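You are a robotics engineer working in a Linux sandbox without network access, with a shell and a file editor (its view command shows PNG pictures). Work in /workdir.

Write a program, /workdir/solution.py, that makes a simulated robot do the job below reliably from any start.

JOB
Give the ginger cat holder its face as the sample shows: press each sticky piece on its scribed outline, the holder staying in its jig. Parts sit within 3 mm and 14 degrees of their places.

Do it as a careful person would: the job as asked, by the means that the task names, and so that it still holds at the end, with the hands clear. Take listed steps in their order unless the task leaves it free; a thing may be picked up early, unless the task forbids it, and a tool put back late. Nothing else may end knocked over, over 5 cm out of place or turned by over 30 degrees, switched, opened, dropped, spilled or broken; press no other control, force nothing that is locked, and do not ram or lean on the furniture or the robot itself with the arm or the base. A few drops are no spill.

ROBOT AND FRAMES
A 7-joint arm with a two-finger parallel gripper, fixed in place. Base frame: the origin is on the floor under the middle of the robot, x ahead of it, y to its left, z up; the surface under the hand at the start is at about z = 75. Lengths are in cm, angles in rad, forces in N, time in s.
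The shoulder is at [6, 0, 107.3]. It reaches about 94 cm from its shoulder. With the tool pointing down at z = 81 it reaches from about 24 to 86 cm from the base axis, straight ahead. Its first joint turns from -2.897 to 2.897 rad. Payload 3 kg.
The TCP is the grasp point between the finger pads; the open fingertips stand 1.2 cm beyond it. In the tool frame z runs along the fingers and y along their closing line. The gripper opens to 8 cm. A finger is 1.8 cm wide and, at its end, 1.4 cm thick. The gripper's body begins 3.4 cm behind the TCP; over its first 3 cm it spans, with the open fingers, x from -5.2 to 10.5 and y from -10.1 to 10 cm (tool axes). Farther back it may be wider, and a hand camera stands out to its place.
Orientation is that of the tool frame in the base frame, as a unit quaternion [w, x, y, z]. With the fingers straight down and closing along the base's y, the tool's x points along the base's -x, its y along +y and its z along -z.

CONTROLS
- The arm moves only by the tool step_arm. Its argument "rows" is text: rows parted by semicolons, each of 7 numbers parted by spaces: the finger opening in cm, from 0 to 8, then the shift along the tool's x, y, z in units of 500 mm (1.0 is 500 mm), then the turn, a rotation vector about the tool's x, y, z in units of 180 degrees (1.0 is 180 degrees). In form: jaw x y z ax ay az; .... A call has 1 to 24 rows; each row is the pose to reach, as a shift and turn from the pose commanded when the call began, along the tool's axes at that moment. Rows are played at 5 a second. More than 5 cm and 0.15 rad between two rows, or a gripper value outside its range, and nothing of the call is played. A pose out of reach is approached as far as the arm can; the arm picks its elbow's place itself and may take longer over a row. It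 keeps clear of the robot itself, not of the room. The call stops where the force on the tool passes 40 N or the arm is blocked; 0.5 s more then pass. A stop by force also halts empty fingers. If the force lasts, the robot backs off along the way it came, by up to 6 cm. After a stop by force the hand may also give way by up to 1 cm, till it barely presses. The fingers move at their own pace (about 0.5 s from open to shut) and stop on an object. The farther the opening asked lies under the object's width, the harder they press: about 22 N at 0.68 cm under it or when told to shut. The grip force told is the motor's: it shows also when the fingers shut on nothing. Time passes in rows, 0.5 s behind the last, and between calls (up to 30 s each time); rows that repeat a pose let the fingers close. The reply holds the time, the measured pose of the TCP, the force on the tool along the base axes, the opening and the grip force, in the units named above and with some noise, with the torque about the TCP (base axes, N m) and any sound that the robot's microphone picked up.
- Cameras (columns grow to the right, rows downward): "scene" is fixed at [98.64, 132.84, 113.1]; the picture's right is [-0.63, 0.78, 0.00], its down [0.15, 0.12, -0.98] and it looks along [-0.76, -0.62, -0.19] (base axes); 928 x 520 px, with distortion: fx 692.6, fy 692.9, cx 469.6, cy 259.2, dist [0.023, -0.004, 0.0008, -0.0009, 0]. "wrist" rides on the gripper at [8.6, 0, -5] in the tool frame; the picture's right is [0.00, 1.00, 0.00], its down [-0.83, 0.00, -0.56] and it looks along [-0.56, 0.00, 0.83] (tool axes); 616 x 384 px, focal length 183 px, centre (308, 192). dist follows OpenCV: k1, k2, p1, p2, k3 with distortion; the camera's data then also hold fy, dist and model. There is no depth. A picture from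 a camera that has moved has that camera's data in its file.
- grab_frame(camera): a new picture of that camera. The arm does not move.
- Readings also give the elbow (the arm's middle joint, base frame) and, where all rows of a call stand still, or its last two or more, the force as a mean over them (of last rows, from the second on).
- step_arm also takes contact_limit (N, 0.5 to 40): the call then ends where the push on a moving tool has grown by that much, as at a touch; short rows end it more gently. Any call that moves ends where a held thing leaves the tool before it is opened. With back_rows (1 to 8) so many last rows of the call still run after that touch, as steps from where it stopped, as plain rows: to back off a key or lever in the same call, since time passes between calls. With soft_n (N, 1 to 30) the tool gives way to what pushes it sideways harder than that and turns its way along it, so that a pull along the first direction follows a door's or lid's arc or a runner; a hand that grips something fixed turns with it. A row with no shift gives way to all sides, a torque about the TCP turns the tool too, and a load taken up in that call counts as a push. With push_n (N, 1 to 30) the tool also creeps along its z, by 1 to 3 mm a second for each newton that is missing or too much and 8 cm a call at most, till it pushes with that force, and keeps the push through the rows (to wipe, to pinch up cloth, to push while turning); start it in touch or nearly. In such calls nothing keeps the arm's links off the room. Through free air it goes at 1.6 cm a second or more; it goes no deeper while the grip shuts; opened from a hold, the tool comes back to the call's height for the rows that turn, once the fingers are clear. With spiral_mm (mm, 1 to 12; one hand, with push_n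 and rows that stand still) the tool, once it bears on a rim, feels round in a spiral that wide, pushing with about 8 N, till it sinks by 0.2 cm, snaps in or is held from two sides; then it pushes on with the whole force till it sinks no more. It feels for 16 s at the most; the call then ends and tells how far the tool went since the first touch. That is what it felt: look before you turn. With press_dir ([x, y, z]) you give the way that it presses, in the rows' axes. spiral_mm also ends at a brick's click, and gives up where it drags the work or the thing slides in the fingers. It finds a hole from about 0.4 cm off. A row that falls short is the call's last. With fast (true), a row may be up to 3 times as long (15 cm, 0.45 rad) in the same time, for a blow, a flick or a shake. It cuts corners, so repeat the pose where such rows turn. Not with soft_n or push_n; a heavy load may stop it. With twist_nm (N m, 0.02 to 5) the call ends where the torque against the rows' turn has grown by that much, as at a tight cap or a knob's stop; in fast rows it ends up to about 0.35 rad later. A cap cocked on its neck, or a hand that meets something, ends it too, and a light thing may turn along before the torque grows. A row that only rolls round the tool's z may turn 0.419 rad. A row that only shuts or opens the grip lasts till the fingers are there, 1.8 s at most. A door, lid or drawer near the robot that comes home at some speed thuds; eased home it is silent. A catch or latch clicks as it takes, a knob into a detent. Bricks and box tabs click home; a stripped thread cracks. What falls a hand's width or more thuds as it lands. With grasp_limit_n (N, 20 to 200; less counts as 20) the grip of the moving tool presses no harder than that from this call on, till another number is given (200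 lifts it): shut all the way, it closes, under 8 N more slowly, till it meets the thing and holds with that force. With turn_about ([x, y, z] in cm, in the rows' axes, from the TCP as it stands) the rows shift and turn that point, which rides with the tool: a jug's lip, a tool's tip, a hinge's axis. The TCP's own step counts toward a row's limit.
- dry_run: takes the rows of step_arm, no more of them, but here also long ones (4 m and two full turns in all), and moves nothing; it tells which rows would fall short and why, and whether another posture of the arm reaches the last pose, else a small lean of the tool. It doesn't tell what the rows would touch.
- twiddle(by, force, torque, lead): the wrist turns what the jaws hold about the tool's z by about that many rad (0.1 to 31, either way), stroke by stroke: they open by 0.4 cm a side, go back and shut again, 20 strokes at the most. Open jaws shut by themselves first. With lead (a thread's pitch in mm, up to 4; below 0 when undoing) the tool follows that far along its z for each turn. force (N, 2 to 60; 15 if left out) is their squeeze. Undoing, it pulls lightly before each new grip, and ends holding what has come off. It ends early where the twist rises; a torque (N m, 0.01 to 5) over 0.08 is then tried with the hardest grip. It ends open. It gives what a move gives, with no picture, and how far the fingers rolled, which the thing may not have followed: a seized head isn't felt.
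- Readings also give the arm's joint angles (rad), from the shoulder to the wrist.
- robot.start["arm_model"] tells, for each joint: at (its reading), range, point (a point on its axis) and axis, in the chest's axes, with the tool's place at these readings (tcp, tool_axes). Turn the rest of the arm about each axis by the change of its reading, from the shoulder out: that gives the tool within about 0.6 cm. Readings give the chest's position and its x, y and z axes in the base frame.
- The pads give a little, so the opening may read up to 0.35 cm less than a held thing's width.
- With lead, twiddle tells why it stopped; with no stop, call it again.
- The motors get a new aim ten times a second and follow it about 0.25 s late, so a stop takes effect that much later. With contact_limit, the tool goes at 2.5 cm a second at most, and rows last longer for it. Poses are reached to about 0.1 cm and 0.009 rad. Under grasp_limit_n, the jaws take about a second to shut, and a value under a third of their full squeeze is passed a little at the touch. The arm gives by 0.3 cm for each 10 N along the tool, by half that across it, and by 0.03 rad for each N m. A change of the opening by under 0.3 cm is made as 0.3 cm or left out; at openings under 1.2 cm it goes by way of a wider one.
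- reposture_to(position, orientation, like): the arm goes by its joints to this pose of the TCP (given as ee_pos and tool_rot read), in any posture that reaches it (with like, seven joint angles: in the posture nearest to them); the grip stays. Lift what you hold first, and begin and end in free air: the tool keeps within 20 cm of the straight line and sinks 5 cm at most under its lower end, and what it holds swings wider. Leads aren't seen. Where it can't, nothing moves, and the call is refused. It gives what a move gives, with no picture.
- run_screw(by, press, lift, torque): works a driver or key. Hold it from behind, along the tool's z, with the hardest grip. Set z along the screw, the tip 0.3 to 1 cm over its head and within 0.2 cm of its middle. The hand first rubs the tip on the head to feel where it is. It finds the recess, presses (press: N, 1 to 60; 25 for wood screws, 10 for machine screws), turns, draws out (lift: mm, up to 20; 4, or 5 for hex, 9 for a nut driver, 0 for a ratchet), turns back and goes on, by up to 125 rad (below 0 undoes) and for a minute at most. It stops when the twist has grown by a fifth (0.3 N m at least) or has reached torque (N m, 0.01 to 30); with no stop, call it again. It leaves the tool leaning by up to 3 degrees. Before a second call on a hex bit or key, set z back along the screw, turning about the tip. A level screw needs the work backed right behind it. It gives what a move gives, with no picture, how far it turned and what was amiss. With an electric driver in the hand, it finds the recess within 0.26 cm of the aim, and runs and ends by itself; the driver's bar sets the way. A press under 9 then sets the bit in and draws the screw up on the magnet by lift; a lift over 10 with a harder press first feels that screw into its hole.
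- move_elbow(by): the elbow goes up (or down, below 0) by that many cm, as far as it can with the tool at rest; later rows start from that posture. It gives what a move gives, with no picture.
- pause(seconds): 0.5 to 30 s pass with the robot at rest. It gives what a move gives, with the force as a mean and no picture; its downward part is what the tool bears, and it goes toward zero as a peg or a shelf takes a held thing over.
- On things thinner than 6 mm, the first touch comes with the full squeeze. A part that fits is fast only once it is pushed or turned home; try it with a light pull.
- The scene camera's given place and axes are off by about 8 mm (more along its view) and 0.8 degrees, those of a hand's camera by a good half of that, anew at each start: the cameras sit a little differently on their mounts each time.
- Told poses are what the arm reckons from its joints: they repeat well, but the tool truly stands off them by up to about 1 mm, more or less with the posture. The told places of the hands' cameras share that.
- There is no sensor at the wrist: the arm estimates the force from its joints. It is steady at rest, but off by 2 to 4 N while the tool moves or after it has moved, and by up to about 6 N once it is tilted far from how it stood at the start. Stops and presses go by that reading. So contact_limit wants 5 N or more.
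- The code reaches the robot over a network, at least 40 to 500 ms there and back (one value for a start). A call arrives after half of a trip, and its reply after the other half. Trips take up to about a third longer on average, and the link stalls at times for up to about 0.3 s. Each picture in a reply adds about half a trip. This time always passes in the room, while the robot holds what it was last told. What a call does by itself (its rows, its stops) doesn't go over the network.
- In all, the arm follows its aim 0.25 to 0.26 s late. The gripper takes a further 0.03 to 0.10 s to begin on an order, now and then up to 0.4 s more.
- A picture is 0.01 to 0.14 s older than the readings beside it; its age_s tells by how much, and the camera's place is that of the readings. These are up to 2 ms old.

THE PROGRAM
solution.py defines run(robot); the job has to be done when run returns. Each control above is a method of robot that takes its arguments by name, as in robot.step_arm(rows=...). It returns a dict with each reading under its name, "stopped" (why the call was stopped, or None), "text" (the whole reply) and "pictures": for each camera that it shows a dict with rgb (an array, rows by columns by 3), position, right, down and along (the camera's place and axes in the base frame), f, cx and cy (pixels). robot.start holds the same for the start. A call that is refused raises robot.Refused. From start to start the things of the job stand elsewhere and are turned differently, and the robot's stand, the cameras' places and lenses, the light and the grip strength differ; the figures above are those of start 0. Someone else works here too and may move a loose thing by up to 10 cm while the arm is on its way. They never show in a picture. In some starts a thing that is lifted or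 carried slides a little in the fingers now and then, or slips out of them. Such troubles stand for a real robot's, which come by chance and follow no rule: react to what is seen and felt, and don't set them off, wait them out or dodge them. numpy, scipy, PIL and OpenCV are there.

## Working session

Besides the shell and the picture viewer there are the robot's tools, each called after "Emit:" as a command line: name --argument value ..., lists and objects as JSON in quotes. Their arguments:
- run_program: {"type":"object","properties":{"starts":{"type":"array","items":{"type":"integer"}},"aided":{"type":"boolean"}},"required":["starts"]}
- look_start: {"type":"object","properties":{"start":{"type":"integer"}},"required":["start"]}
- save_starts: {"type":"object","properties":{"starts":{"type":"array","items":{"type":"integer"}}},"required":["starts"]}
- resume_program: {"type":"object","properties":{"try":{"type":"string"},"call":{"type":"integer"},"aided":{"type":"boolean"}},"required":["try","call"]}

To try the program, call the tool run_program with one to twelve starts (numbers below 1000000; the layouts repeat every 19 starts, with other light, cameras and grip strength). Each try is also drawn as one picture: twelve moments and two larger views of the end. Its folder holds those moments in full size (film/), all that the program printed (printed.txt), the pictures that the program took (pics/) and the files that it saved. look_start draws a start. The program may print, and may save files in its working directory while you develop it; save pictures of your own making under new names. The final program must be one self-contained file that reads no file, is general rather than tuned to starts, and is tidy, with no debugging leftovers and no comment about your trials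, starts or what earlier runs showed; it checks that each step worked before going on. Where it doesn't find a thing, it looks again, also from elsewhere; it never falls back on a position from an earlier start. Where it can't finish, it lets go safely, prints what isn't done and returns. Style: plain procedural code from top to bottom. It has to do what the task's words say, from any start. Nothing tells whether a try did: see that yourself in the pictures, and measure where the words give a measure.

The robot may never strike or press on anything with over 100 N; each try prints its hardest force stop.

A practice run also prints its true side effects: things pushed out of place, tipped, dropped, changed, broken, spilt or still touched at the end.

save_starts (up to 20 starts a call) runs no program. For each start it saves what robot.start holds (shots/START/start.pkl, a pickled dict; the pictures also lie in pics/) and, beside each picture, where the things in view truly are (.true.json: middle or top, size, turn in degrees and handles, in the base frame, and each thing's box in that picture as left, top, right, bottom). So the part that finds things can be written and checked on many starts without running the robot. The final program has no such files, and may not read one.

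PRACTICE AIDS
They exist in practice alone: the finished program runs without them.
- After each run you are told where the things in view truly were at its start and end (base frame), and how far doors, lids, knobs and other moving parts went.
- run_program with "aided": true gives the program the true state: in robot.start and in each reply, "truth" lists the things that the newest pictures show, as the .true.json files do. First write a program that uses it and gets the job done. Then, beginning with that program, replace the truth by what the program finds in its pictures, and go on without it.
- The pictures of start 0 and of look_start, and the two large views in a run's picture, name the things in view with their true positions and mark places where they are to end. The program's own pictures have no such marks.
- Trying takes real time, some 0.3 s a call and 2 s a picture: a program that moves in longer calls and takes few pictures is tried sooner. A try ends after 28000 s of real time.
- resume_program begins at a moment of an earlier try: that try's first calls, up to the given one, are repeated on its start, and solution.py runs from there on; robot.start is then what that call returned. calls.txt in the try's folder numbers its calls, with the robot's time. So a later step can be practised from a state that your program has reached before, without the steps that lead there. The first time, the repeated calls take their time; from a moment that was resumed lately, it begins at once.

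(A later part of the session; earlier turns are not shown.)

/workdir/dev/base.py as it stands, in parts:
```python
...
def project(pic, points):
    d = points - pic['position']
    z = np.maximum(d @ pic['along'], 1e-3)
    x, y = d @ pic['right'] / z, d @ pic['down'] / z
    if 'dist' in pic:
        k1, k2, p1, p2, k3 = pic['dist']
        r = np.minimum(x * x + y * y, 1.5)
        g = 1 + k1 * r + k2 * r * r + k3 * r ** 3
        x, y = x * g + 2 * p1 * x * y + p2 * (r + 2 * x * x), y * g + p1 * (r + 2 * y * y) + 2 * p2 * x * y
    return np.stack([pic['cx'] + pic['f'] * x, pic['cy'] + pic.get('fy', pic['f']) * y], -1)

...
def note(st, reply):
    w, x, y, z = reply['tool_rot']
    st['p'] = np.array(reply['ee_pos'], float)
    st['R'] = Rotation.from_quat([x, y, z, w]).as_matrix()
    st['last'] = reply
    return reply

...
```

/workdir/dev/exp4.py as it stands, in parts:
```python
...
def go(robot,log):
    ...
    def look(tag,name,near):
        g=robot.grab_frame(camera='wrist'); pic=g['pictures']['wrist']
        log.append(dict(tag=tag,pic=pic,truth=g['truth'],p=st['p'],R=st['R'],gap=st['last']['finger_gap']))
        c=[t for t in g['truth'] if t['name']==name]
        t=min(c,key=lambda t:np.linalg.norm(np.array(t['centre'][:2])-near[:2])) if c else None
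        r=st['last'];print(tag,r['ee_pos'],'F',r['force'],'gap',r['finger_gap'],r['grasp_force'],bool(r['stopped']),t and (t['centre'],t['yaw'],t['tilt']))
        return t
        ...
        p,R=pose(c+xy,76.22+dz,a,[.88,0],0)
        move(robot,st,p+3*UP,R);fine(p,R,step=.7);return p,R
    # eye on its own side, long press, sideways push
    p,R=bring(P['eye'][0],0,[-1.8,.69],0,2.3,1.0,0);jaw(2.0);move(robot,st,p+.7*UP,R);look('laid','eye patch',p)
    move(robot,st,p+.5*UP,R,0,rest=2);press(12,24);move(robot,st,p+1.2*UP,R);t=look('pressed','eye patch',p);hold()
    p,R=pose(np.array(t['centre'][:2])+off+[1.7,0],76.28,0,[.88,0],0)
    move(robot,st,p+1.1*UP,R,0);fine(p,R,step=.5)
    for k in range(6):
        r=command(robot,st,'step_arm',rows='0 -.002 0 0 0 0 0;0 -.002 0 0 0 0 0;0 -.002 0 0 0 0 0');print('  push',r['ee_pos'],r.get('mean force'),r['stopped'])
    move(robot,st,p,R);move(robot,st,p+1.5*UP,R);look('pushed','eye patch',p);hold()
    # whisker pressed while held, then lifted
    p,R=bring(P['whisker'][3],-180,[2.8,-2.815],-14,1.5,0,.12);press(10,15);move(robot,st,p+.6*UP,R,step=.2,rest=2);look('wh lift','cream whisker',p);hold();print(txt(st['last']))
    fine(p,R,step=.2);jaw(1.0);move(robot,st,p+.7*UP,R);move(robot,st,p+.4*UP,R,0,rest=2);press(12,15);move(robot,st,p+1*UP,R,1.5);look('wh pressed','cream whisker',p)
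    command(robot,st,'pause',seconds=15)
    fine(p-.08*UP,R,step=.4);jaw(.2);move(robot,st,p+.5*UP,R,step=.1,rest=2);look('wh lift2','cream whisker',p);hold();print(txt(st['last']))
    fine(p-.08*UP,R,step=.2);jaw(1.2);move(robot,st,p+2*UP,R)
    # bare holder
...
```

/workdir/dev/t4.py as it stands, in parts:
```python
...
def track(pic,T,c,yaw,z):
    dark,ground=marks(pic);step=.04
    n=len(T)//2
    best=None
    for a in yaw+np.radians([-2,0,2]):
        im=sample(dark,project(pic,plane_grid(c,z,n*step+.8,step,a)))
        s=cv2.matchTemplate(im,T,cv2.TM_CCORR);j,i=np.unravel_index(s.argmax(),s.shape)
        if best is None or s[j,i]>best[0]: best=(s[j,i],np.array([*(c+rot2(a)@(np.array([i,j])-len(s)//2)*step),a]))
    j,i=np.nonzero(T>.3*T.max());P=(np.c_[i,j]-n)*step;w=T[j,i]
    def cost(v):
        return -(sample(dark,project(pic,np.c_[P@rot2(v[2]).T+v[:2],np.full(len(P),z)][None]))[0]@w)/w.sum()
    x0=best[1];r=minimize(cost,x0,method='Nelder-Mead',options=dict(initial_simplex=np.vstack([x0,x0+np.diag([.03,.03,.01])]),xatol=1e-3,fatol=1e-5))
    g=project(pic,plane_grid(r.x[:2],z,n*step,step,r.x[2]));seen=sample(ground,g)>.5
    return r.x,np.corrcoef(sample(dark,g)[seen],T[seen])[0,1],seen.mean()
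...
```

```bash
cd /workdir && cat > main.py <<'E'
"""Gives the ginger cat holder its face.

The hand camera is calibrated on the holder's scribed outlines. Each piece is then found, laid on
its outline, checked, pressed on with the shut fingertips and checked again.

Lengths are in cm. The holder's frame has its origin in the holder's middle, +y towards the ears;
the sample's easel stands on its -x side. A piece's pose is (x, y, z of its underside, yaw). A hand
pose is (x, y, z, yaw, lean): yaw points to the camera's side, lean tips the hand over to that side.
"""
from collections import namedtuple

import cv2
import numpy as np
from scipy.optimize import least_squares, minimize
from scipy.spatial.transform import Rotation

DEG = np.pi / 180
UP = np.array([0, 0, 1.0, 0, 0])
CAMERA = np.array([8.6, 0, -5.0])   # the hand camera in the tool frame
EDGE = np.array([0.88, 0, 1.22])    # the fingertips' edge on the camera's side
TABLE = 75.0
JIG_HEIGHT = 1.2                    # the holder's top over the table, until it has been felt
POST_RISE = 0.2                     # the rest's posts over the holder's top
THICK = 0.3
PRESS_FORCE = 11.0
SILHOUETTE = np.array([(-5.2, -4.25), (5.2, -4.25), (5.2, 2.5), (4.55, 4.3), (1.75, 2.5),
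                       (-1.75, 2.5), (-4.55, 4.3), (-5.2, 2.5)])

# corners and radius: its face; period: the turn after which it looks alike; hue: log r/g, log b/g;
# width and middle: across the grip; hold: the opening asked; sink: fingertips under its underside.
Kind = namedtuple('Kind', 'corners radius period hue width middle hold sink')
KINDS = {
    'ear': Kind([(-.766, -.4), (.766, -.4), (0, .8)], .095, 120 * DEG, (.38, .05), 1.39, .2, 1.1, .04),
    'nose': Kind([(-.395, .197), (0, -.394), (.395, .197)], .21, 120 * DEG, (.42, -.1), 1.01, -.1, .7, 0),
    'eye': Kind([(0, 0)], .65, 5 * DEG, (-.22, -.55), 1.3, 0, 1.0, 0),
    'whisker': Kind([(-1.17, 0), (1.17, 0)], .225, 180 * DEG, None, .45, 0, 0, -.05),
}

# The outlines, in an order that leaves room for the fingers. The hand's yaw and lean keep it off the
# easel and the other pieces; ahead is how far the fingertips' edge lies past the piece's middle.
Slot = namedtuple('Slot', 'name kind x y turn yaw lean ahead')
FACE = [
    Slot('left ear', 'ear', -3.9, 2.59, 14 * DEG, 14 * DEG, 20 * DEG, .35),
    Slot('right ear', 'ear', 3.9, 2.59, -14 * DEG, -14 * DEG, 0, .88),
    Slot('nose', 'nose', 0, -1.28, 0, 0, 0, .88),
    Slot('left eye', 'eye', -1.8, .69, 0, -15 * DEG, 0, .88),
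    Slot('right eye', 'eye', 1.8, .69, 0, 15 * DEG, 0, .88),
    Slot('lower left whisker', 'whisker', -2.8, -2.815, 14 * DEG, 14 * DEG, 0, .88),
    Slot('lower right whisker', 'whisker', 2.8, -2.815, -14 * DEG, -14 * DEG, 0, .88),
    Slot('upper left whisker', 'whisker', -3, -1.115, -10 * DEG, -10 * DEG, 20 * DEG, -.7),
    Slot('upper right whisker', 'whisker', 3, -1.115, -170 * DEG, -170 * DEG, 0, -.7),
]

# Camera places in the holder's frame: x, y, height over the holder, the hand's yaw.
CALIBRATION_VIEWS = [(-2, 0, 16, -170 * DEG), (0, -4, 15, -90 * DEG), (6, -3, 13, -50 * DEG),
                     (7, 4, 15, 40 * DEG), (4, 0, 11.5, 0)]
FACE_VIEW = (7.8, 0, 8.5, 0)
SEARCH_PLACES = [(15, 0), (15, 11), (15, -11), (3, 0), (27, 0), (2, -12), (2, 12)]


class Trouble(Exception):
    """The job can't be carried on."""


# ---------------------------------------------------------------- geometry

def rot2(angle):
    return np.array([[np.cos(angle), -np.sin(angle)], [np.sin(angle), np.cos(angle)]])


def wrap(angle, period=2 * np.pi):
    return (angle + period / 2) % period - period / 2


def ramp(value, zero, one):
    return np.clip((value - zero) / (one - zero), 0, 1)


def at_height(xy, z):
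    return np.concatenate([xy, np.broadcast_to(z, xy.shape[:-1])[..., None]], -1)


def plane_grid(centre, z, half, step, yaw=0.0):
    ticks = np.arange(-round(half / step), round(half / step) + 1) * step
    return at_height(np.stack(np.meshgrid(ticks, ticks), -1) @ rot2(yaw).T + centre[:2], z)


def rim(kind, step=0.05):
    """Points round a piece's edge, and the outward normals there."""
    corners, radius = np.array(KINDS[kind].corners, float), KINDS[kind].radius
    headings = np.linspace(0, 2 * np.pi, 721) + 1e-3
    normals = np.c_[np.cos(headings), np.sin(headings)]
    points = corners[(normals @ corners.T).argmax(1)] + radius * normals
    length = np.r_[0, np.cumsum(np.linalg.norm(np.diff(points, axis=0), axis=1))]
    even = np.arange(0, length[-1], step)
    return [np.column_stack([np.interp(even, length, v) for v in a.T]) for a in (points, normals)]


RIMS = {kind: rim(kind) for kind in KINDS}


def hand_axes(yaw, lean=0.0):
    return Rotation.from_euler('ZXY', [yaw, np.pi, -lean]).as_matrix()


def hand_with(point, tool_point, yaw, lean=0.0):
    """The hand pose that brings a point of the tool to a point in the room."""
    return np.array([*(point - hand_axes(yaw, lean) @ tool_point), yaw, lean])


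def easy_yaw(hand):
    """The yaw in the middle of the wrist's range at this place."""
    return np.arctan2(hand[1], hand[0] - 6) + 225 * DEG


def from_holder(state, xy):
    return state['holder'][:2] + np.asarray(xy) @ rot2(state['holder'][2]).T


def to_holder(state, xy):
    return (xy[:2] - state['holder'][:2]) @ rot2(state['holder'][2])


def place_of(state, slot):
    xy = from_holder(state, state['outlines'][FACE.index(slot)])
    return np.array([*xy, state['top'], state['holder'][2] + slot.turn])


def over_holder(state, pose):
    return cv2.pointPolygonTest(np.float32(SILHOUETTE), tuple(map(float, to_holder(state, pose))), False) > 0


# ---------------------------------------------------------------- pictures

def project(pic, points):
    d = points - pic['position']
    z = np.maximum(d @ pic['along'], 1e-3)
    x, y = d @ pic['right'] / z, d @ pic['down'] / z
    if 'dist' in pic:
        k1, k2, p1, p2, k3 = pic['dist']
        r = np.minimum(x * x + y * y, 1.5)
        gain = 1 + k1 * r + k2 * r * r + k3 * r ** 3
        x, y = (x * gain + 2 * p1 * x * y + p2 * (r + 2 * x * x),
                y * gain + 2 * p2 * x * y + p1 * (r + 2 * y * y))
    return np.stack([pic['cx'] + pic['f'] * x, pic['cy'] + pic.get('fy', pic['f']) * y], -1)


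def sample(pic, image, points):
    """An image's values at a two-dimensional array of points in the room."""
    uv = np.clip(project(pic, points) - 0.5, -9, 4000).astype(np.float32)
    return cv2.remap(image, uv[..., 0], uv[..., 1], cv2.INTER_LINEAR)


def remounted(pic, mount):
    """The picture with its camera shifted and turned by the mount's error."""
    axes = np.column_stack([pic['right'], pic['down'], pic['along']])
    right, down, along = (axes @ Rotation.from_rotvec(mount[3:]).as_matrix()).T
    return dict(pic, position=pic['position'] + axes @ mount[:3], right=right, down=down, along=along)


def climb(score, steps):
    """The offsets from zero at which a score is highest."""
    simplex = np.vstack([np.zeros(len(steps)), np.diag(steps)])
    return minimize(lambda v: -score(v), simplex[0], method='Nelder-Mead',
                    options=dict(initial_simplex=simplex, xatol=1e-3, fatol=1e-3)).x


def peaks(score, count, apart):
    score = score.copy()
    for _ in range(count):
        row, column = np.unravel_index(score.argmax(), score.shape)
        yield score[row, column], (row, column)
        cv2.circle(score, (int(column), int(row)), apart, -9, -1)


# ---------------------------------------------------------------- seeing the holder

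def ginger(rgb):
    r, g, b = np.moveaxis(rgb.astype(np.float32) + 4, -1, 0)
    return ramp(b / r, .45, .32) * ramp(g / r, .72, .62) * ramp(g / r, .25, .33) * ramp(r, 35, 60)


def ginger_spots(pic, z):
    grid = plane_grid(np.zeros(2), z, 88, 0.4)
    score = cv2.blur(sample(pic, ginger(pic['rgb']), grid), (17, 17))
    return [grid[at][:2] for value, at in peaks(score, 3, 25) if value > 0.1]


def match_silhouette(pic, near, z, half):
    """The best match of the holder's shape: its score and its x, y and yaw."""
    step = 0.2
    grid = plane_grid(near, z, half, step)
    image = sample(pic, ginger(pic['rgb']), grid)
    matches = []
    for yaw in np.arange(0, 360, 4) * DEG:
        mask = np.zeros((81, 81), np.float32)
        cv2.fillPoly(mask, [np.int32((SILHOUETTE @ rot2(yaw).T / step + 40) * 16)], 1, shift=4)
        band = cv2.dilate(mask, cv2.getStructuringElement(cv2.MORPH_ELLIPSE, (13, 13))) - mask
        score, at = next(peaks(cv2.filter2D(image, -1, mask / mask.sum() - band / band.sum()), 1, 1))
        matches.append((score, np.array([*grid[at][:2], yaw])))
    return max(matches, key=lambda match: match[0])


def marks(pic):
    """Thin dark lines on ginger ground, and that ground."""
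    smooth = cv2.GaussianBlur(pic['rgb'], (0, 0), .6)
    closed = cv2.morphologyEx(smooth, cv2.MORPH_CLOSE, np.ones((5, 5), np.uint8))
    depth = np.log(closed[..., 0] + np.float32(8)) - np.log(smooth[..., 0] + np.float32(8))
    ground = cv2.erode(ginger(closed), np.ones((3, 3), np.uint8))
    return np.minimum(depth, .2) * ground, ground


def find_outline(pic, dark, kind, near, z, yaw, reach):
    """The pixel at which the middle of a scribed outline shows."""
    step, half = .03, 56
    points, normals = RIMS[kind]
    stencil = np.zeros((2 * half + 1, 2 * half + 1), np.float32)
    cv2.polylines(stencil, [np.int32(((points - .05 * normals) / step + half) * 16)], True, 1, shift=4)
    stencil = cv2.GaussianBlur(stencil, (0, 0), 1.8) - cv2.GaussianBlur(stencil, (0, 0), 4.4)
    image = sample(pic, dark, plane_grid(near, z, half * step + reach, step, yaw))
    score = cv2.matchTemplate(image, stencil, cv2.TM_CCORR)
    score = cv2.resize(score, None, fx=5, fy=5, interpolation=cv2.INTER_CUBIC)
    shift = (np.array(cv2.minMaxLoc(score)[3]) - (len(score) - 1) / 2) * step / 5
    return project(pic, at_height(near + rot2(yaw) @ shift, z))


def calibrate(state, pics):
    """Fits the camera's mount, the outlines and the holder's pose to views of the bare holder."""
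    top, nominal = state['top'], np.array([(slot.x, slot.y) for slot in FACE])
    darks = [marks(pic)[0] for pic in pics]
    poses = [match_silhouette(pic, state['holder'], top, 10)[1] for pic in pics]
    guesses = [nominal @ rot2(pose[2]).T + pose[:2] for pose in poses]
    mount, outlines, yaw = np.zeros(6), guesses[-1], poses[-1][2]
    for reach in (.55, .3, .15):
        seen = np.array([[find_outline(remounted(pic, mount), dark, slot.kind, xy, top, yaw + slot.turn, reach)
                          for slot, xy in zip(FACE, guess)] for pic, dark, guess in zip(pics, darks, guesses)])

        def misses(v):
            points = at_height(v[6:].reshape(-1, 2), top)
            pixels = np.array([project(remounted(pic, v[:6]), points) for pic in pics])
            return np.r_[(pixels - seen).ravel(), .6 * v[:3], 30 * v[3:6]]

        fit = least_squares(misses, np.r_[mount, outlines.ravel()], loss='soft_l1', f_scale=.4)
        mount, outlines = fit.x[:6], fit.x[6:].reshape(-1, 2)
        guesses = [outlines] * len(pics)
        yaw = np.angle(np.vdot((nominal - nominal.mean(0)) @ [1, 1j], outlines @ [1, 1j]))
    centre = outlines.mean(0) - rot2(yaw) @ nominal.mean(0)
    if np.abs(fit.fun[:-6]).reshape(len(pics), -1).mean(1).max() > 0.6:
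        return False
    grid = plane_grid(centre, top, 5.2, .04, yaw)
    pattern = np.median([sample(remounted(pic, mount), dark, grid) for pic, dark in zip(pics, darks)], 0)
    state.update(mount=mount, holder=np.array([*centre, yaw]), outlines=(outlines - centre) @ rot2(yaw),
                 pattern=pattern - cv2.GaussianBlur(pattern, (0, 0), 6))
    return True


def track_holder(state, pic):
    """Updates the holder's pose from its stitches and outlines; tells whether they were found."""
    step, top, pattern = .04, state['top'], state['pattern']
    dark, ground = marks(pic)
    tries = []
    for yaw in state['holder'][2] + np.arange(-3, 4, 1.5) * DEG:
        image = sample(pic, dark, plane_grid(state['holder'], top, 6, step, yaw))
        score = cv2.matchTemplate(image, pattern, cv2.TM_CCORR)
        _, value, _, at = cv2.minMaxLoc(score)
        tries.append((value, np.array([*(state['holder'][:2] + rot2(yaw) @ (np.array(at) - len(score) // 2) * step), yaw])))
    pose = max(tries, key=lambda t: t[0])[1]
    strong = pattern > .3 * pattern.max()
    points = plane_grid(np.zeros(2), top, 5.2, step)[strong][None, :, :2]

    def agreement(v):
        x, y, yaw = pose + v
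        return sample(pic, dark, at_height(points @ rot2(yaw).T + [x, y], top))[0] @ pattern[strong]

    pose = pose + climb(agreement, [.03, .03, .01])
    grid = plane_grid(pose, top, 5.2, step, pose[2])
    visible = sample(pic, ground, grid) > .5
    if visible.mean() < .12 or not np.corrcoef(sample(pic, dark, grid)[visible], pattern[visible])[0, 1] > .4:
        return False
    state['holder'] = pose
    return True


# ---------------------------------------------------------------- seeing the pieces

def likeness(pic, kind):
    """An image that is higher by about 1 on pieces of a kind than beside them."""
    if kind not in pic:
        r, g, b = np.moveaxis(np.log(cv2.GaussianBlur(pic['rgb'].astype(np.float32), (0, 0), .6) + 8), -1, 0)
        u, v = r - g, b - g
        if KINDS[kind].hue is None:
            pic[kind] = 2 * g - 3 * abs(v + .3) - 3 * np.maximum(abs(u - .03) - .08, 0) - 2 * ramp(v, -.45, -.8)
        else:
            hue_u, hue_v = KINDS[kind].hue
            pic[kind] = ramp(hue_u * u + hue_v * v - abs(hue_u * v - hue_v * u), 0, hue_u ** 2 + hue_v ** 2)
    return pic[kind]


def rim_contrast(pic, kind, pose, width):
    """The step in likeness at each point round the edge that a piece in this pose would show."""
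    points, normals = (a @ rot2(pose[3]).T for a in RIMS[kind])
    points = points + pose[:2]
    far_side = np.sum((pic['position'][:2] - points) * normals, 1) < 0
    pairs = at_height(np.array([points - width * normals, points + width * normals]), pose[2] + THICK * far_side)
    inside, outside = sample(pic, likeness(pic, kind), pairs)
    return inside - outside


def clearness(pic, kind, pose):
    """How well the weakest third of a piece's edge shows, from about 0 to 1."""
    contrast = np.minimum(rim_contrast(pic, kind, pose, .14), 1)
    return np.sort([part.mean() for part in np.array_split(contrast, 12)])[:4].mean()


def spot_pieces(pic, kind, near, z, half, count):
    """Rough poses of what looks like a piece lying at about this height, the best first."""
    step, pad = .1, 18
    grid = plane_grid(near, z + THICK / 2, half + pad * step, step)
    image = cv2.GaussianBlur(sample(pic, likeness(pic, kind), grid), (0, 0), .6)
    size = len(image) - 2 * pad
    points, normals = (a[np.linspace(0, len(a), 14, endpoint=False).astype(int)] for a in RIMS[kind])
    turns = np.arange(0, KINDS[kind].period - 1e-6, 7.5 * DEG)
    scores = []
    for turn in turns:
        inner, outer = (np.int32(np.round((points + w * normals) @ rot2(turn).T / step)) + pad for w in (-.17, .22))
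        contrast = np.minimum([image[j:j + size, i:i + size] - image[l:l + size, k:k + size]
                               for (i, j), (k, l) in zip(inner, outer)], 1)
        scores.append((contrast.mean(0) + contrast.min(0)) / 2)
    best = np.argmax(scores, 0)
    return [np.array([*grid[row + pad, column + pad, :2], z, turns[best[row, column]]])
            for value, (row, column) in peaks(np.max(scores, 0), count, 10) if value > .15]


def fit_piece(pics, kind, pose):
    """Refines a pose; with two views its height as well."""
    free = np.eye(4)[[True, True, len(pics) > 1, kind != 'eye']]
    for width in (.14, .07):
        def contrast(v):
            return sum(np.minimum(rim_contrast(pic, kind, pose + v @ free, width), 3).mean() for pic in pics)

        pose = pose + climb(contrast, [.7 * width] * len(free)) @ free
    return pose


def piece_near(pic, kind, near, half):
    """The piece nearest to an expected pose, with the yaw that is nearest to that pose's; or None."""
    found = []
    for pose in spot_pieces(pic, kind, near, near[2], half, 3):
        pose[3] = near[3] + wrap(pose[3] - near[3], KINDS[kind].period)
        pose = fit_piece([pic], kind, pose)
        if clearness(pic, kind, pose) > .33:
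            found.append(pose)
    return min(found, key=lambda pose: np.linalg.norm(pose[:2] - near[:2]), default=None)


def pieces_in(pics, kind, near, z):
    """The pieces that lie flat near the table in both of two views."""
    found = []
    for rough in spot_pieces(pics[0], kind, near, z, 19, 12):
        ray = np.append(rough[:3] + [0, 0, THICK / 2] - pics[0]['position'], 0)
        along_ray = [rough + ray * rise / ray[2] for rise in np.arange(-1.6, .7, .1)]
        pose = fit_piece(pics, kind, max(along_ray, key=lambda pose: clearness(pics[1], kind, pose)))
        if min(clearness(pic, kind, pose) for pic in pics) > .3 and abs(pose[2] - z + .5) < 1.2:
            if all(np.linalg.norm(pose[:2] - other[:2]) > .8 for other in found):
                found.append(pose)
    return found


def slide_in_grip(pic, kind, pose, yaw):
    """How far a held piece lies from its expected pose, along the pads."""
    along = np.array([np.cos(yaw), np.sin(yaw), 0, 0])
    facing = RIMS[kind][1] @ rot2(pose[3]).T @ along[:2]
    weights = np.maximum(facing, 0) if kind == 'whisker' else abs(facing)
    shifts = np.arange(-.9, .91, .02)
    scores = [rim_contrast(pic, kind, pose + shift * along, .1) @ weights / weights.sum() for shift in shifts]
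    return shifts[np.argmax(scores)] if max(scores) > .25 else 0.0


# ---------------------------------------------------------------- moving the arm

def note(state, reply):
    w, x, y, z = reply['tool_rot']
    axes = Rotation.from_quat([x, y, z, w]).as_matrix()
    hand = np.array([*reply['ee_pos'], np.arctan2(axes[1, 0], axes[0, 0]), np.arcsin(-axes[2, 0])])
    state.update(hand=hand, axes=axes, gap=reply['finger_gap'],
                 force=np.array(reply.get('mean force', reply['force'])))


def move(robot, state, *goals, jaw=None, step=3.5, rest=1, **options):
    """Goes through hand poses; tells whether it got there without a stop."""
    if jaw is not None:
        state['jaw'] = jaw
    poses = [np.array(pose) for pose in (state['hand'], *goals)]
    for pose in poses:
        pose[3] = easy_yaw(pose) + wrap(pose[3] - easy_yaw(pose))
    path = []
    for start, end in zip(poses, poses[1:]):
        rows = max(1, np.linalg.norm((end - start)[:3]) / step, np.linalg.norm((end - start)[3:]) / .135)
        path += list(np.linspace(start, end, int(np.ceil(rows)) + 1)[1:])
    path += [poses[-1]] * rest
    for first in range(0, len(path), 24):
        rows = []
        for pose in path[first:first + 24]:
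            shift = state['axes'].T @ (pose[:3] - state['hand'][:3])
            turn = Rotation.from_matrix(state['axes'].T @ hand_axes(*pose[3:])).as_rotvec()
            rows.append(' '.join('%.6f' % v for v in (state['jaw'], *shift / 50, *turn / np.pi)))
        reply = robot.step_arm(rows=';'.join(rows), **options)
        note(state, reply)
        if reply['stopped'] or np.linalg.norm(state['hand'][:3] - pose[:3]) > 1.5:
            return False
    return True


def travel(robot, state, *goals, **options):
    """A move through free air with empty fingers."""
    if not move(robot, state, *goals, **options):
        raise Trouble('the arm was stopped on its way')


def set_jaw(robot, state, opening):
    move(robot, state, jaw=opening, rest=2)


def raised(hand, z):
    return np.array([hand[0], hand[1], max(hand[2], z), hand[3], hand[4]])


def look(robot, state):
    """A picture of the hand camera, placed in the frame of the arm's readings."""
    pic = dict(robot.grab_frame(camera='wrist')['pictures']['wrist'])
    state['offsets'].append(pic['position'] - state['hand'][:3] - state['axes'] @ CAMERA)
    pic['position'] = pic['position'] - np.median(state['offsets'], 0)
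    return remounted(pic, state['mount'])


def look_from(robot, state, x, y, height, yaw, lean=0.0):
    """Looks from a place in the holder's frame; far moves pass high over the easel."""
    camera = at_height(from_holder(state, (x, y)), state['top'] + height)
    goal = hand_with(camera, CAMERA, state['holder'][2] + yaw, lean)
    clear = state['top'] + 6.5
    way = [pose for pose in (state['hand'], goal) if pose[2] < clear]
    travel(robot, state, *[raised(pose, clear) for pose in way], goal)
    return look(robot, state)


# ---------------------------------------------------------------- the job

def find_holder(robot, state):
    """Finds the holder roughly: in the scene camera, then from above."""
    for swing in (0, -50 * DEG, 50 * DEG):
        scene = robot.grab_frame(camera='scene')['pictures']['scene']
        for spot in ginger_spots(scene, state['top']):
            bearing = np.arctan2(spot[1], spot[0] - 6)
            xy = spot - rot2(bearing) @ [8, 0]
            goal = np.array([*xy, state['top'] + 24, bearing + np.pi + swing, 0])
            if move(robot, state, raised(state['hand'], goal[2]), goal):
                score, pose = match_silhouette(look(robot, state), spot, state['top'], 24)
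                if score > .65:
                    state['holder'] = pose
                    return
    raise Trouble('the ginger holder was not found')


def learn_holder(robot, state):
    """Calibrates the hand camera on the holder and feels the holder's height."""
    for _ in range(3):
        state['mount'] = np.zeros(6)
        find_holder(robot, state)
        pics = [look_from(robot, state, *view) for view in CALIBRATION_VIEWS]
        if not calibrate(state, pics):
            continue
        touch = hand_with(at_height(from_holder(state, (1.9, 0)), state['top']), EDGE, state['holder'][2])
        travel(robot, state, raised(touch, state['hand'][2]), touch + 1.5 * UP, jaw=0)
        if not track_holder(state, look(robot, state)):
            continue
        if move(robot, state, touch + .3 * UP, step=.4, contact_limit=6):
            if move(robot, state, touch - .6 * UP, step=.05, contact_limit=5):
                continue
        state['top'] = state['hand'][2] - EDGE[2]
        if calibrate(state, pics):
            return
    raise Trouble('the outlines on the holder could not be measured')


def view_face(robot, state):
    """A close picture of the holder, which is looked for anew if it has been moved."""
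    for _ in range(3):
        pic = look_from(robot, state, *FACE_VIEW)
        if track_holder(state, pic):
            return pic
        relocate_holder(robot, state)
    raise Trouble('the holder was lost from view')


def relocate_holder(robot, state):
    for view in ((0, -6, 22, -90 * DEG), (6, 0, 22, 0)):
        score, pose = match_silhouette(look_from(robot, state, *view), state['holder'], state['top'], 20)
        if score > .5:
            state['holder'] = pose
            return
    find_holder(robot, state)


def search_pieces(robot, state, kind):
    """Looks round the holder until it sees a loose piece of this kind; notes all that it sees."""
    for x, y in SEARCH_PLACES:
        pics = [look_from(robot, state, x + dx, y - 2, 17, -90 * DEG, -15 * DEG) for dx in (-3, 3)]
        taken = [place_of(state, slot)[:2] for slot in state['done']]
        state['loose'] = [(each, pose) for each in KINDS
                          for pose in pieces_in(pics, each, from_holder(state, (x, y)), state['top'])
                          if to_holder(state, pose)[0] > -6
                          and all(np.linalg.norm(pose[:2] - xy) > .6 for xy in taken)]
        if any(each == kind for each, _ in state['loose']):
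            return


def next_piece(robot, state, slot):
    """The exact pose of a loose piece for this slot, measured just now; or None."""
    for attempt in range(4):
        if attempt or all(kind != slot.kind for kind, _ in state['loose']):
            search_pieces(robot, state, slot.kind)
        choices = [k for k, (kind, _) in enumerate(state['loose']) if kind == slot.kind]
        if not choices:
            return None
        nearest = min(choices, key=lambda k: to_holder(state, state['loose'][k][1])[0])
        pose = state['loose'].pop(nearest)[1]
        upright = state['holder'][2] + slot.turn
        if over_holder(state, pose):
            pose[2:] = state['top'], upright + wrap(pose[3] - upright, KINDS[slot.kind].period)
            pose = piece_near(view_face(robot, state), slot.kind, pose, 1)
        else:
            if pose[2] > state['top'] - .15:
                pose[2] = state['top'] + POST_RISE
            liked = {'whisker': easy_yaw(pose), 'eye': state['rest yaw']}.get(slot.kind, state['holder'][2])
            pose[3] = liked + wrap(pose[3] - liked, KINDS[slot.kind].period)
            above = hand_with(at_height(pose[:2], state['top'] + 9.5), CAMERA + [-1.5, 0, 0], pose[3] + slot.yaw - slot.turn)
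            if to_holder(state, above)[0] < 3:
                above[2] += 2.5
            travel(robot, state, raised(state['hand'], state['top'] + 3), above, jaw=KINDS[slot.kind].width + 1)
            pose = piece_near(look(robot, state), slot.kind, pose, 1.5)
        if pose is not None:
            if slot.kind in ('ear', 'nose'):
                state['rest yaw'] = pose[3]
            return pose
    return None


def grip_pose(slot, piece, ahead, sink):
    """The hand pose with the fingertips' edge so far past a piece's middle and under its underside."""
    yaw = piece[3] + slot.yaw - slot.turn
    xy = piece[:2] + rot2(piece[3]) @ [0, KINDS[slot.kind].middle] + rot2(yaw) @ [ahead, 0]
    return hand_with(at_height(xy, piece[2] - sink), EDGE, yaw, slot.lean)


def holding(state, kind):
    return KINDS[kind].hold + .1 < state['gap'] < KINDS[kind].width + .15 and state['jaw'] == KINDS[kind].hold


def pick(robot, state, slot, piece):
    """Grips a piece. Gives where the fingertips' edge lies on it, as ahead and sink; or None."""
    kind = KINDS[slot.kind]
    on_post = piece[2] > state['top'] + POST_RISE / 2
    opening = kind.width + (.7 if over_holder(state, piece) else 1)
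    goal = grip_pose(slot, piece, slot.ahead, kind.sink + .06 * (slot.lean > 0) if on_post else 0)
    ready = goal + (max(piece[2], state['top']) + 1 - piece[2]) * UP
    travel(robot, state, raised(ready, min(state['hand'][2], ready[2] + 1.5)), ready, jaw=opening, step=2.5)
    if on_post:
        arrived = move(robot, state, goal, step=.35, contact_limit=6)
        if arrived and np.abs(state['hand'] - goal)[:3].max() > .06:
            arrived = move(robot, state, goal, contact_limit=6)
    else:
        arrived = move(robot, state, goal + .4 * UP, step=.35, contact_limit=6)
        arrived = arrived and not move(robot, state, goal - .7 * UP, step=.06, contact_limit=5)
        if not over_holder(state, piece):
            piece = np.array([*piece[:2], piece[2] + state['hand'][2] - goal[2], piece[3]])
    if arrived:
        set_jaw(robot, state, kind.hold)
        if holding(state, slot.kind):
            edge = state['hand'][:3] + state['axes'] @ EDGE
            return ((edge[:2] - piece[:2]) @ rot2(goal[3]))[0], piece[2] - edge[2]
        set_jaw(robot, state, opening)
    move(robot, state, raised(state['hand'], ready[2] + .5), step=1)
    return None


def lay(robot, state, slot, ahead, sink):
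    """Carries the held piece to its outline and lets it go there; tells whether it got that far."""
    for _ in range(3):
        low = grip_pose(slot, place_of(state, slot), ahead, min(sink, 0)) + .6 * UP
        near = np.linalg.norm(low[:2] - state['hand'][:2]) < 2.5
        carry = low[2] + (0 if near else 1.2)
        if move(robot, state, raised(state['hand'], carry), step=1, rest=0):
            move(robot, state, raised(low, carry), low, step=2.5)
        if not holding(state, slot.kind):
            return False
        pic = look(robot, state)
        if not track_holder(state, pic):
            relocate_holder(robot, state)
            view_face(robot, state)
            continue
        edge, yaw = state['hand'][:3] + state['axes'] @ EDGE, state['hand'][3]
        turn = yaw - slot.yaw + slot.turn
        xy = edge[:2] - rot2(yaw) @ [ahead, 0] - rot2(turn) @ [0, KINDS[slot.kind].middle]
        slide = slide_in_grip(pic, slot.kind, np.array([*xy, edge[2] + sink, turn]), yaw)
        if abs(slide) > .15:
            ahead -= slide
        goal = grip_pose(slot, place_of(state, slot), ahead, min(sink, -.02))
        if np.linalg.norm(goal[:2] - state['hand'][:2]) > .15:
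            move(robot, state, goal + .5 * UP, step=.5)
        move(robot, state, goal, step=.15, contact_limit=5)
        set_jaw(robot, state, KINDS[slot.kind].width + .35)
        travel(robot, state, state['hand'] + 1.6 * UP, step=.6)
        return True
    raise Trouble('the holder was lost from view')


def piece_on_slot(robot, state, slot):
    """The pose of the piece that lies on or close by a slot; or None."""
    pic = look(robot, state)
    piece = piece_near(pic, slot.kind, place_of(state, slot), .9) if track_holder(state, pic) else None
    if piece is None:
        pic = view_face(robot, state)
        piece = piece_near(pic, slot.kind, place_of(state, slot), .9)
    return piece


def sits_within(state, slot, piece, distance, angle):
    miss = piece - place_of(state, slot)
    return np.linalg.norm(miss[:2]) < distance and abs(wrap(miss[3])) < angle


def press(robot, state, slot, piece):
    """Presses a piece on with the shut fingertips; tells whether the force was reached."""
    yaw = state['holder'][2] + slot.yaw
    under = EDGE if slot.lean else EDGE * [0, 0, 1]
    touch = hand_with(at_height(piece[:2], state['top'] + THICK), under, yaw, slot.lean)
    travel(robot, state, raised(touch, state['hand'][2]), touch + .5 * UP, jaw=0, step=.6, rest=2)
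    idle = state['force']
    move(robot, state, touch + .1 * UP, step=.2, rest=0)
    outward = np.append(rot2(np.arctan2(touch[1], touch[0] - 6))[:, 0], [0, 0, 0])
    push = .043 * PRESS_FORCE * (UP + .45 * outward)
    move(robot, state, touch, touch - push, step=.12, rest=8)
    force = (state['force'] - idle)[2]
    move(robot, state, state['hand'] + push, state['hand'] + push + 1.4 * UP, step=.4)
    return force > .7 * PRESS_FORCE


def mount_piece(robot, state, slot, piece=None):
    """Brings a piece onto a slot, sets it right if need be and presses it; tells whether it sits."""
    corrections = 0
    for _ in range(9):
        if piece is None:
            piece = next_piece(robot, state, slot)
            if piece is None:
                return False
        if over_holder(state, piece) and sits_within(state, slot, piece, .16 + .03 * corrections, 8 * DEG):
            pressed = press(robot, state, slot, piece)
            piece = piece_on_slot(robot, state, slot)
            if pressed and piece is not None and sits_within(state, slot, piece, .24, 10 * DEG):
                return True
            continue
        was_on_holder = over_holder(state, piece)
        corrections = min(corrections + was_on_holder, 3)
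        grip = pick(robot, state, slot, piece)
        if grip is not None and lay(robot, state, slot, *grip) or was_on_holder:
            piece = piece_on_slot(robot, state, slot)
        else:
            piece, state['loose'] = None, []
    return False


def make_face(robot, state):
    """Mounts what is missing, then checks the whole face; goes round again for what is not right."""
    found = {}
    for _ in range(3):
        for slot in FACE:
            if slot not in state['done'] and mount_piece(robot, state, slot, found.pop(slot, None)):
                state['done'].append(slot)
        pic = view_face(robot, state)
        found = {slot: piece_near(pic, slot.kind, place_of(state, slot), .9) for slot in FACE}
        state['done'] = [slot for slot in state['done']
                         if found[slot] is not None and sits_within(state, slot, found[slot], .27, 12 * DEG)]
        if len(state['done']) == len(FACE):
            return


def withdraw(robot, state):
    """Sets down whatever is still held and lifts the hand clear."""
    if any(holding(state, kind) for kind in KINDS):
        move(robot, state, state['hand'] + (TABLE - state['hand'][2]) * UP, step=.3, contact_limit=6)
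        set_jaw(robot, state, state['gap'] + .5)
    move(robot, state, raised(state['hand'], state['top'] + 18), step=2)


def run(robot):
    state = {'jaw': 8.0, 'top': TABLE + JIG_HEIGHT, 'offsets': [], 'loose': [], 'done': []}
    note(state, robot.start)
    try:
        learn_holder(robot, state)
        state['rest yaw'] = state['holder'][2]
        make_face(robot, state)
    except (Trouble, robot.Refused) as trouble:
        print('Stopped:', trouble)
    withdraw(robot, state)
    missing = [slot.name for slot in FACE if slot not in state['done']]
    print('Not done: ' + ', '.join(missing) if missing else 'All nine pieces are pressed on their outlines.')
E
cat > dev/t6.py <<'E'
import sys,pickle,time
sys.path.insert(0,'.');sys.path.insert(0,'dev')
import base
from main import *
np.set_printoptions(precision=3,suppress=True,linewidth=200)
print(abs(hand_axes(.7,.3)-base.hand_axes(.7,.3)).max(),{k:len(v[0]) for k,v in RIMS.items()})
rng=np.random.default_rng(0)
for s in(0,3,7,13):
    d=f'runs/004_start{s}'
    log=pickle.load(open(d+'/log.pkl','rb'));m,c,yaw=pickle.load(open(d+'/cal.pkl','rb'));L={l['tag']:l['pic'] for l in log}
    for trial in range(3):
        e=np.r_[rng.normal(0,.4,3),rng.normal(0,.008,3)]*(trial>0)
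        pics=[remounted(L[t],e) for t in('c0','c1','c2','c5','c3')]
        st=dict(top=76.2,holder=np.array([*c+1,yaw]));t0=time.time()
        ok=calibrate(st,pics);print(s,ok,'%.1fs'%(time.time()-t0),ok and (st['mount']+e-m,st['holder']-[*c,yaw],abs(st['outlines']-[(f.x,f.y) for f in FACE]).max().round(3),(m-e)[:3]))
    st=dict(top=76.2,holder=np.array([*c+1,yaw]));calibrate(st,[L[t] for t in('c0','c1','c2','c5','c3')])
    print(track_holder(st,remounted(L['c4'],st['mount'])),st['holder']-[*c,yaw])
    pics=[remounted(L[t],st['mount']) for t in('r1','r0')];t0=time.time()
    for k in KINDS: print('  ',k,[np.r_[to_holder(st,p),p[2]].round(1) for p in pieces_in(pics,k,from_holder(st,(15,0)),76.2)])
    print(time.time()-t0)
E
python3 dev/t6.py
```

```text
2.220446049250313e-16 {'ear': 100, 'nose': 71, 'eye': 82, 'whisker': 122}
0 True 0.9s (array([-0.023, -0.021,  0.035, -0.001,  0.001,  0.002]), array([ 0.003,  0.006, -0.001]), np.float64(0.01), array([ 0.188, -0.193, -0.129]))
0 True 0.8s (array([-0.017, -0.028,  0.035, -0.001,  0.   ,  0.002]), array([ 0.004,  0.006, -0.001]), np.float64(0.01), array([-0.334, -0.571,  0.153]))
0 True 0.8s (array([-0.024, -0.028,  0.029, -0.001,  0.001,  0.002]), array([ 0.004,  0.006, -0.001]), np.float64(0.01), array([ 1.118, -0.105,  0.369]))
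True [ 0.023  0.014 -0.001]
   ear [array([13.6,  4.5, 76.6]), array([18.3,  4.1, 76.4])]
   nose [array([15.7,  9.1, 76.4])]
   eye [array([19.3,  8.8, 76.4]), array([12.1,  9.4, 76.4])]
   whisker [array([14.8, -1. , 76.6]), array([11.3, -0.7, 76.6]), array([18.4, -1.3, 76.6]), array([22. , -1.6, 76.6]), array([ 6.5,  0.2, 76.4])]
0.8502633571624756
3 True 0.8s (array([ 0.034,  0.048, -0.057,  0.002, -0.001, -0.004]), array([-0.005, -0.011,  0.003]), np.float64(0.021), array([-0.225, -0.347, -0.064]))
3 True 0.8s (array([ 0.031,  0.055, -0.057,  0.002, -0.001, -0.004]), array([-0.004, -0.013,  0.003]), np.float64(0.024), array([-0.586, -0.384,  0.233]))
3 True 0.8s (array([ 0.026,  0.051, -0.058,  0.002, -0.001, -0.003]), array([-0.006, -0.011,  0.003]), np.float64(0.023), array([ 0.179, -0.263, -0.001]))
True [-0.045 -0.038  0.003]
   ear [array([13.9,  4. , 76.5]), array([18.6,  4.1, 76.5])]
   nose [array([15.6,  9. , 76.3])]
   eye [array([19.2,  9. , 76.3]), array([12. ,  8.9, 76.4])]
   whisker [array([12.1, -1.4, 76.7]), array([15.7, -1.3, 76.7]), array([19.2, -1.3, 76.6]), array([22.9, -1.3, 76.5]), array([ 5.8,  0.3, 75.5]), array([ 6.7, -1.1, 76.5])]
0.7270801067352295
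7 True 0.8s (array([ 0.006, -0.016,  0.02 , -0.001, -0.   , -0.   ]), array([ 0.004, -0.001,  0.   ]), np.float64(0.015), array([ 0.321, -0.631,  0.385]))
7 True 0.8s (array([-0.019, -0.015,  0.014, -0.001, -0.   ,  0.   ]), array([ 0.005, -0.   , -0.   ]), np.float64(0.016), array([-0.218, -0.943,  0.279]))
7 True 0.8s (array([-0.002, -0.023,  0.017, -0.001, -0.001,  0.   ]), array([ 0.007, -0.001,  0.   ]), np.float64(0.017), array([-0.4  , -1.157,  0.242]))
True [ 0.015 -0.01  -0.001]
   ear [array([14.1,  5.5, 76.5]), array([18.8,  4.9, 76.4])]
   nose []
   eye [array([20. ,  9.5, 76.4]), array([13. , 10.5, 76.5])]
   whisker [array([18.5, -0.5, 76.5]), array([15. , -0. , 76.5]), array([11.5,  0.5, 76.5]), array([22.1, -1.1, 76.4]), array([ 6.9, -0.1, 76.7])]
0.7526228427886963
13 True 0.8s (array([ 0.05 , -0.022,  0.031, -0.001, -0.002, -0.004]), array([-0.004, -0.003,  0.003]), np.float64(0.017), array([-0.117,  0.546, -0.473]))
13 True 0.8s (array([ 0.057, -0.01 ,  0.045, -0.   , -0.003, -0.003]), array([-0.003, -0.004,  0.002]), np.float64(0.017), array([ 0.057,  1.014, -1.169]))
13 True 0.8s (array([ 0.048, -0.014,  0.043, -0.001, -0.002, -0.003]), array([-0.002, -0.005,  0.003]), np.float64(0.018), array([-0.751,  0.018, -0.727]))
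True [-0.031 -0.021  0.003]
   ear [array([14. ,  6.6, 76.4]), array([18.7,  6.4, 76.4])]
   nose [array([16. , 11.3, 76.4])]
   eye [array([12.4, 11.5, 76.4]), array([19.6, 11.1, 76.4])]
   whisker [array([15.5,  1.1, 76.6]), array([11.9,  1.3, 76.6]), array([19. ,  1. , 76.6]), array([ 6.6, -0.9, 76.5]), array([ 6.6, -0. , 76.6]), array([ 6.1, -1.6, 75.9])]
0.8417403697967529
```

```bash
cd /workdir && cat > dev/t7.py <<'E'
import sys,pickle,time
sys.path.insert(0,'.')
from main import *
np.set_printoptions(precision=2,suppress=True,linewidth=200)
def cl(pic,kind,pose):
    c=np.minimum(rim_contrast(pic,kind,pose,.14),1)
    return np.array([np.sort([p.mean() for p in np.array_split(c,n)])[:k].mean() for n,k in((12,4),(24,4),(24,2))])
for s in(0,3,7,13):
    d=f'runs/004_start{s}'
    log=pickle.load(open(d+'/log.pkl','rb'));m,c,yaw=pickle.load(open(d+'/cal.pkl','rb'));L={l['tag']:l['pic'] for l in log}
    st=dict(top=76.2,holder=np.array([*c,yaw]))
    pics=[remounted(L[t],m) for t in('r1','r0')]
    for kind in ('nose','whisker','ear'):
      for rough in spot_pieces(pics[0], kind, from_holder(st,(15,0)), 76.2, 19, 12):
        ray = np.append(rough[:3] + [0, 0, THICK / 2] - pics[0]['position'], 0)
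        along_ray = [rough + ray * rise / ray[2] for rise in np.arange(-1.6, .7, .1)]
        pose = fit_piece(pics, kind, max(along_ray, key=lambda pose: clearness(pics[1], kind, pose)))
        a,b=cl(pics[0],kind,pose),cl(pics[1],kind,pose)
        if max(a[0],b[0])>.25 and min(a[0],b[0])>.1: print(s,kind,to_holder(st,pose),pose[2:],a,b)
E
python3 dev/t7.py
```

```text
0 nose [15.72  9.16] [76.39  2.02] [0.56 0.53 0.51] [0.78 0.76 0.75]
0 whisker [14.86 -1.  ] [76.6   1.48] [1. 1. 1.] [1. 1. 1.]
0 whisker [11.32 -0.71] [76.62  1.48] [1. 1. 1.] [1. 1. 1.]
0 whisker [18.41 -1.31] [76.52  1.48] [1.   0.99 0.99] [1. 1. 1.]
0 whisker [5.87 0.31] [75.34  1.58] [0.16 0.11 0.08] [0.85 0.74 0.7 ]
0 whisker [22.02 -1.62] [76.5   1.48] [0.58 0.51 0.48] [0.79 0.75 0.72]
0 whisker [ 0.91 -7.17] [74.68  3.09] [ 0.49  0.21 -0.02] [0.13 0.08 0.06]
0 whisker [ 2.94 -7.12] [74.63  0.01] [0.47 0.23 0.12] [0.13 0.07 0.04]
0 ear [13.62  4.47] [76.54  2.05] [0.59 0.5  0.48] [0.48 0.37 0.33]
0 ear [18.31  4.09] [76.44 -0.08] [0.65 0.63 0.63] [0.71 0.67 0.66]
3 nose [15.52  8.96] [76.33  0.1 ] [0.4  0.34 0.3 ] [0.67 0.63 0.62]
3 whisker [12.08 -1.34] [76.68  1.57] [1. 1. 1.] [1.   1.   0.99]
3 whisker [15.62 -1.31] [76.67  1.57] [1. 1. 1.] [1. 1. 1.]
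3 whisker [19.16 -1.29] [76.55  1.57] [0.86 0.84 0.84] [0.92 0.91 0.9 ]
3 whisker [22.79 -1.27] [76.51  1.59] [0.57 0.5  0.48] [0.95 0.91 0.86]
3 whisker [ 6.12 -0.93] [75.84  1.57] [0.66 0.33 0.18] [0.59 0.49 0.42]
3 whisker [ 6.86 -1.05] [76.71  1.57] [0.7  0.41 0.26] [0.3  0.23 0.17]
3 whisker [ 4.95 -0.93] [74.47  1.56] [ 0.52  0.08 -0.06] [0.7  0.53 0.38]
3 whisker [ 1.4  -7.05] [74.62  3.15] [0.67 0.61 0.56] [0.26 0.17 0.1 ]
3 whisker [ 4.79 -7.02] [74.45  0.01] [0.57 0.39 0.2 ] [0.25 0.18 0.15]
3 whisker [ 5.19 -0.7 ] [74.74  1.56] [0.55 0.13 0.03] [0.7  0.56 0.43]
3 ear [18.54  4.08] [76.48  0.02] [0.6  0.56 0.55] [0.63 0.6  0.59]
3 ear [13.85  4.02] [76.5   0.02] [0.52 0.47 0.46] [0.39 0.34 0.34]
7 nose [16.52 10.03] [76.46  1.14] [0.42 0.36 0.34] [0.68 0.63 0.61]
7 whisker [18.57 -0.54] [76.56  0.63] [1.   1.   0.99] [1. 1. 1.]
7 whisker [15.05 -0.03] [76.55  0.64] [1. 1. 1.] [1. 1. 1.]
7 whisker [11.52  0.48] [76.55  0.64] [1. 1. 1.] [1. 1. 1.]
7 whisker [22.15 -1.08] [76.47  0.63] [0.6  0.53 0.5 ] [0.78 0.73 0.71]
7 whisker [ 2.17 -6.83] [74.95  2.37] [0.21 0.19 0.18] [0.28 0.21 0.13]
7 whisker [ 7.   -0.31] [76.86  0.78] [ 0.19 -0.53 -1.34] [0.84 0.69 0.61]
7 whisker [ 6.97 -1.6 ] [76.81  0.79] [ 0.18 -0.48 -0.87] [ 0.49  0.11 -0.01]
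7 whisker [ 4.84 -1.29] [74.12  0.79] [0.39 0.27 0.19] [0.78 0.57 0.49]
7 whisker [7.18 0.55] [77.09  0.79] [ 0.46  0.15 -0.04] [0.82 0.69 0.56]
7 whisker [ 4.7  -2.16] [73.94  0.79] [0.4  0.34 0.33] [0.8  0.63 0.49]
7 ear [14.13  5.53] [76.5   1.19] [0.59 0.5  0.49] [0.44 0.34 0.29]
7 ear [18.81  4.88] [76.41  1.21] [0.51 0.39 0.35] [0.53 0.4  0.36]
13 nose [16.01 11.26] [76.53  0.5 ] [0.43 0.39 0.38] [0.71 0.67 0.66]
13 whisker [15.5   1.14] [76.64  3.09] [1. 1. 1.] [0.98 0.97 0.96]
13 whisker [11.96  1.29] [76.66  3.09] [1. 1. 1.] [1.   1.   0.99]
13 whisker [19.03  0.97] [76.64  3.08] [0.69 0.65 0.65] [0.69 0.68 0.67]
13 whisker [ 6.81 -0.07] [76.8   3.14] [0.75 0.52 0.37] [0.56 0.41 0.38]
13 whisker [ 6.75 -0.99] [76.72  3.13] [0.77 0.56 0.28] [0.55 0.42 0.38]
13 whisker [ 6.83 -0.08] [76.82  0.  ] [0.76 0.53 0.47] [0.57 0.46 0.41]
13 whisker [ 6.72 -0.98] [76.7  -0.01] [0.77 0.54 0.36] [0.57 0.43 0.35]
13 whisker [ 6.83 -0.07] [76.83  3.14] [0.76 0.54 0.41] [0.56 0.41 0.38]
13 ear [18.76  6.41] [76.41  0.49] [0.46 0.37 0.27] [0.55 0.45 0.42]
13 ear [14.03  6.59] [76.51  0.49] [0.43 0.34 0.27] [0.47 0.39 0.36]
```

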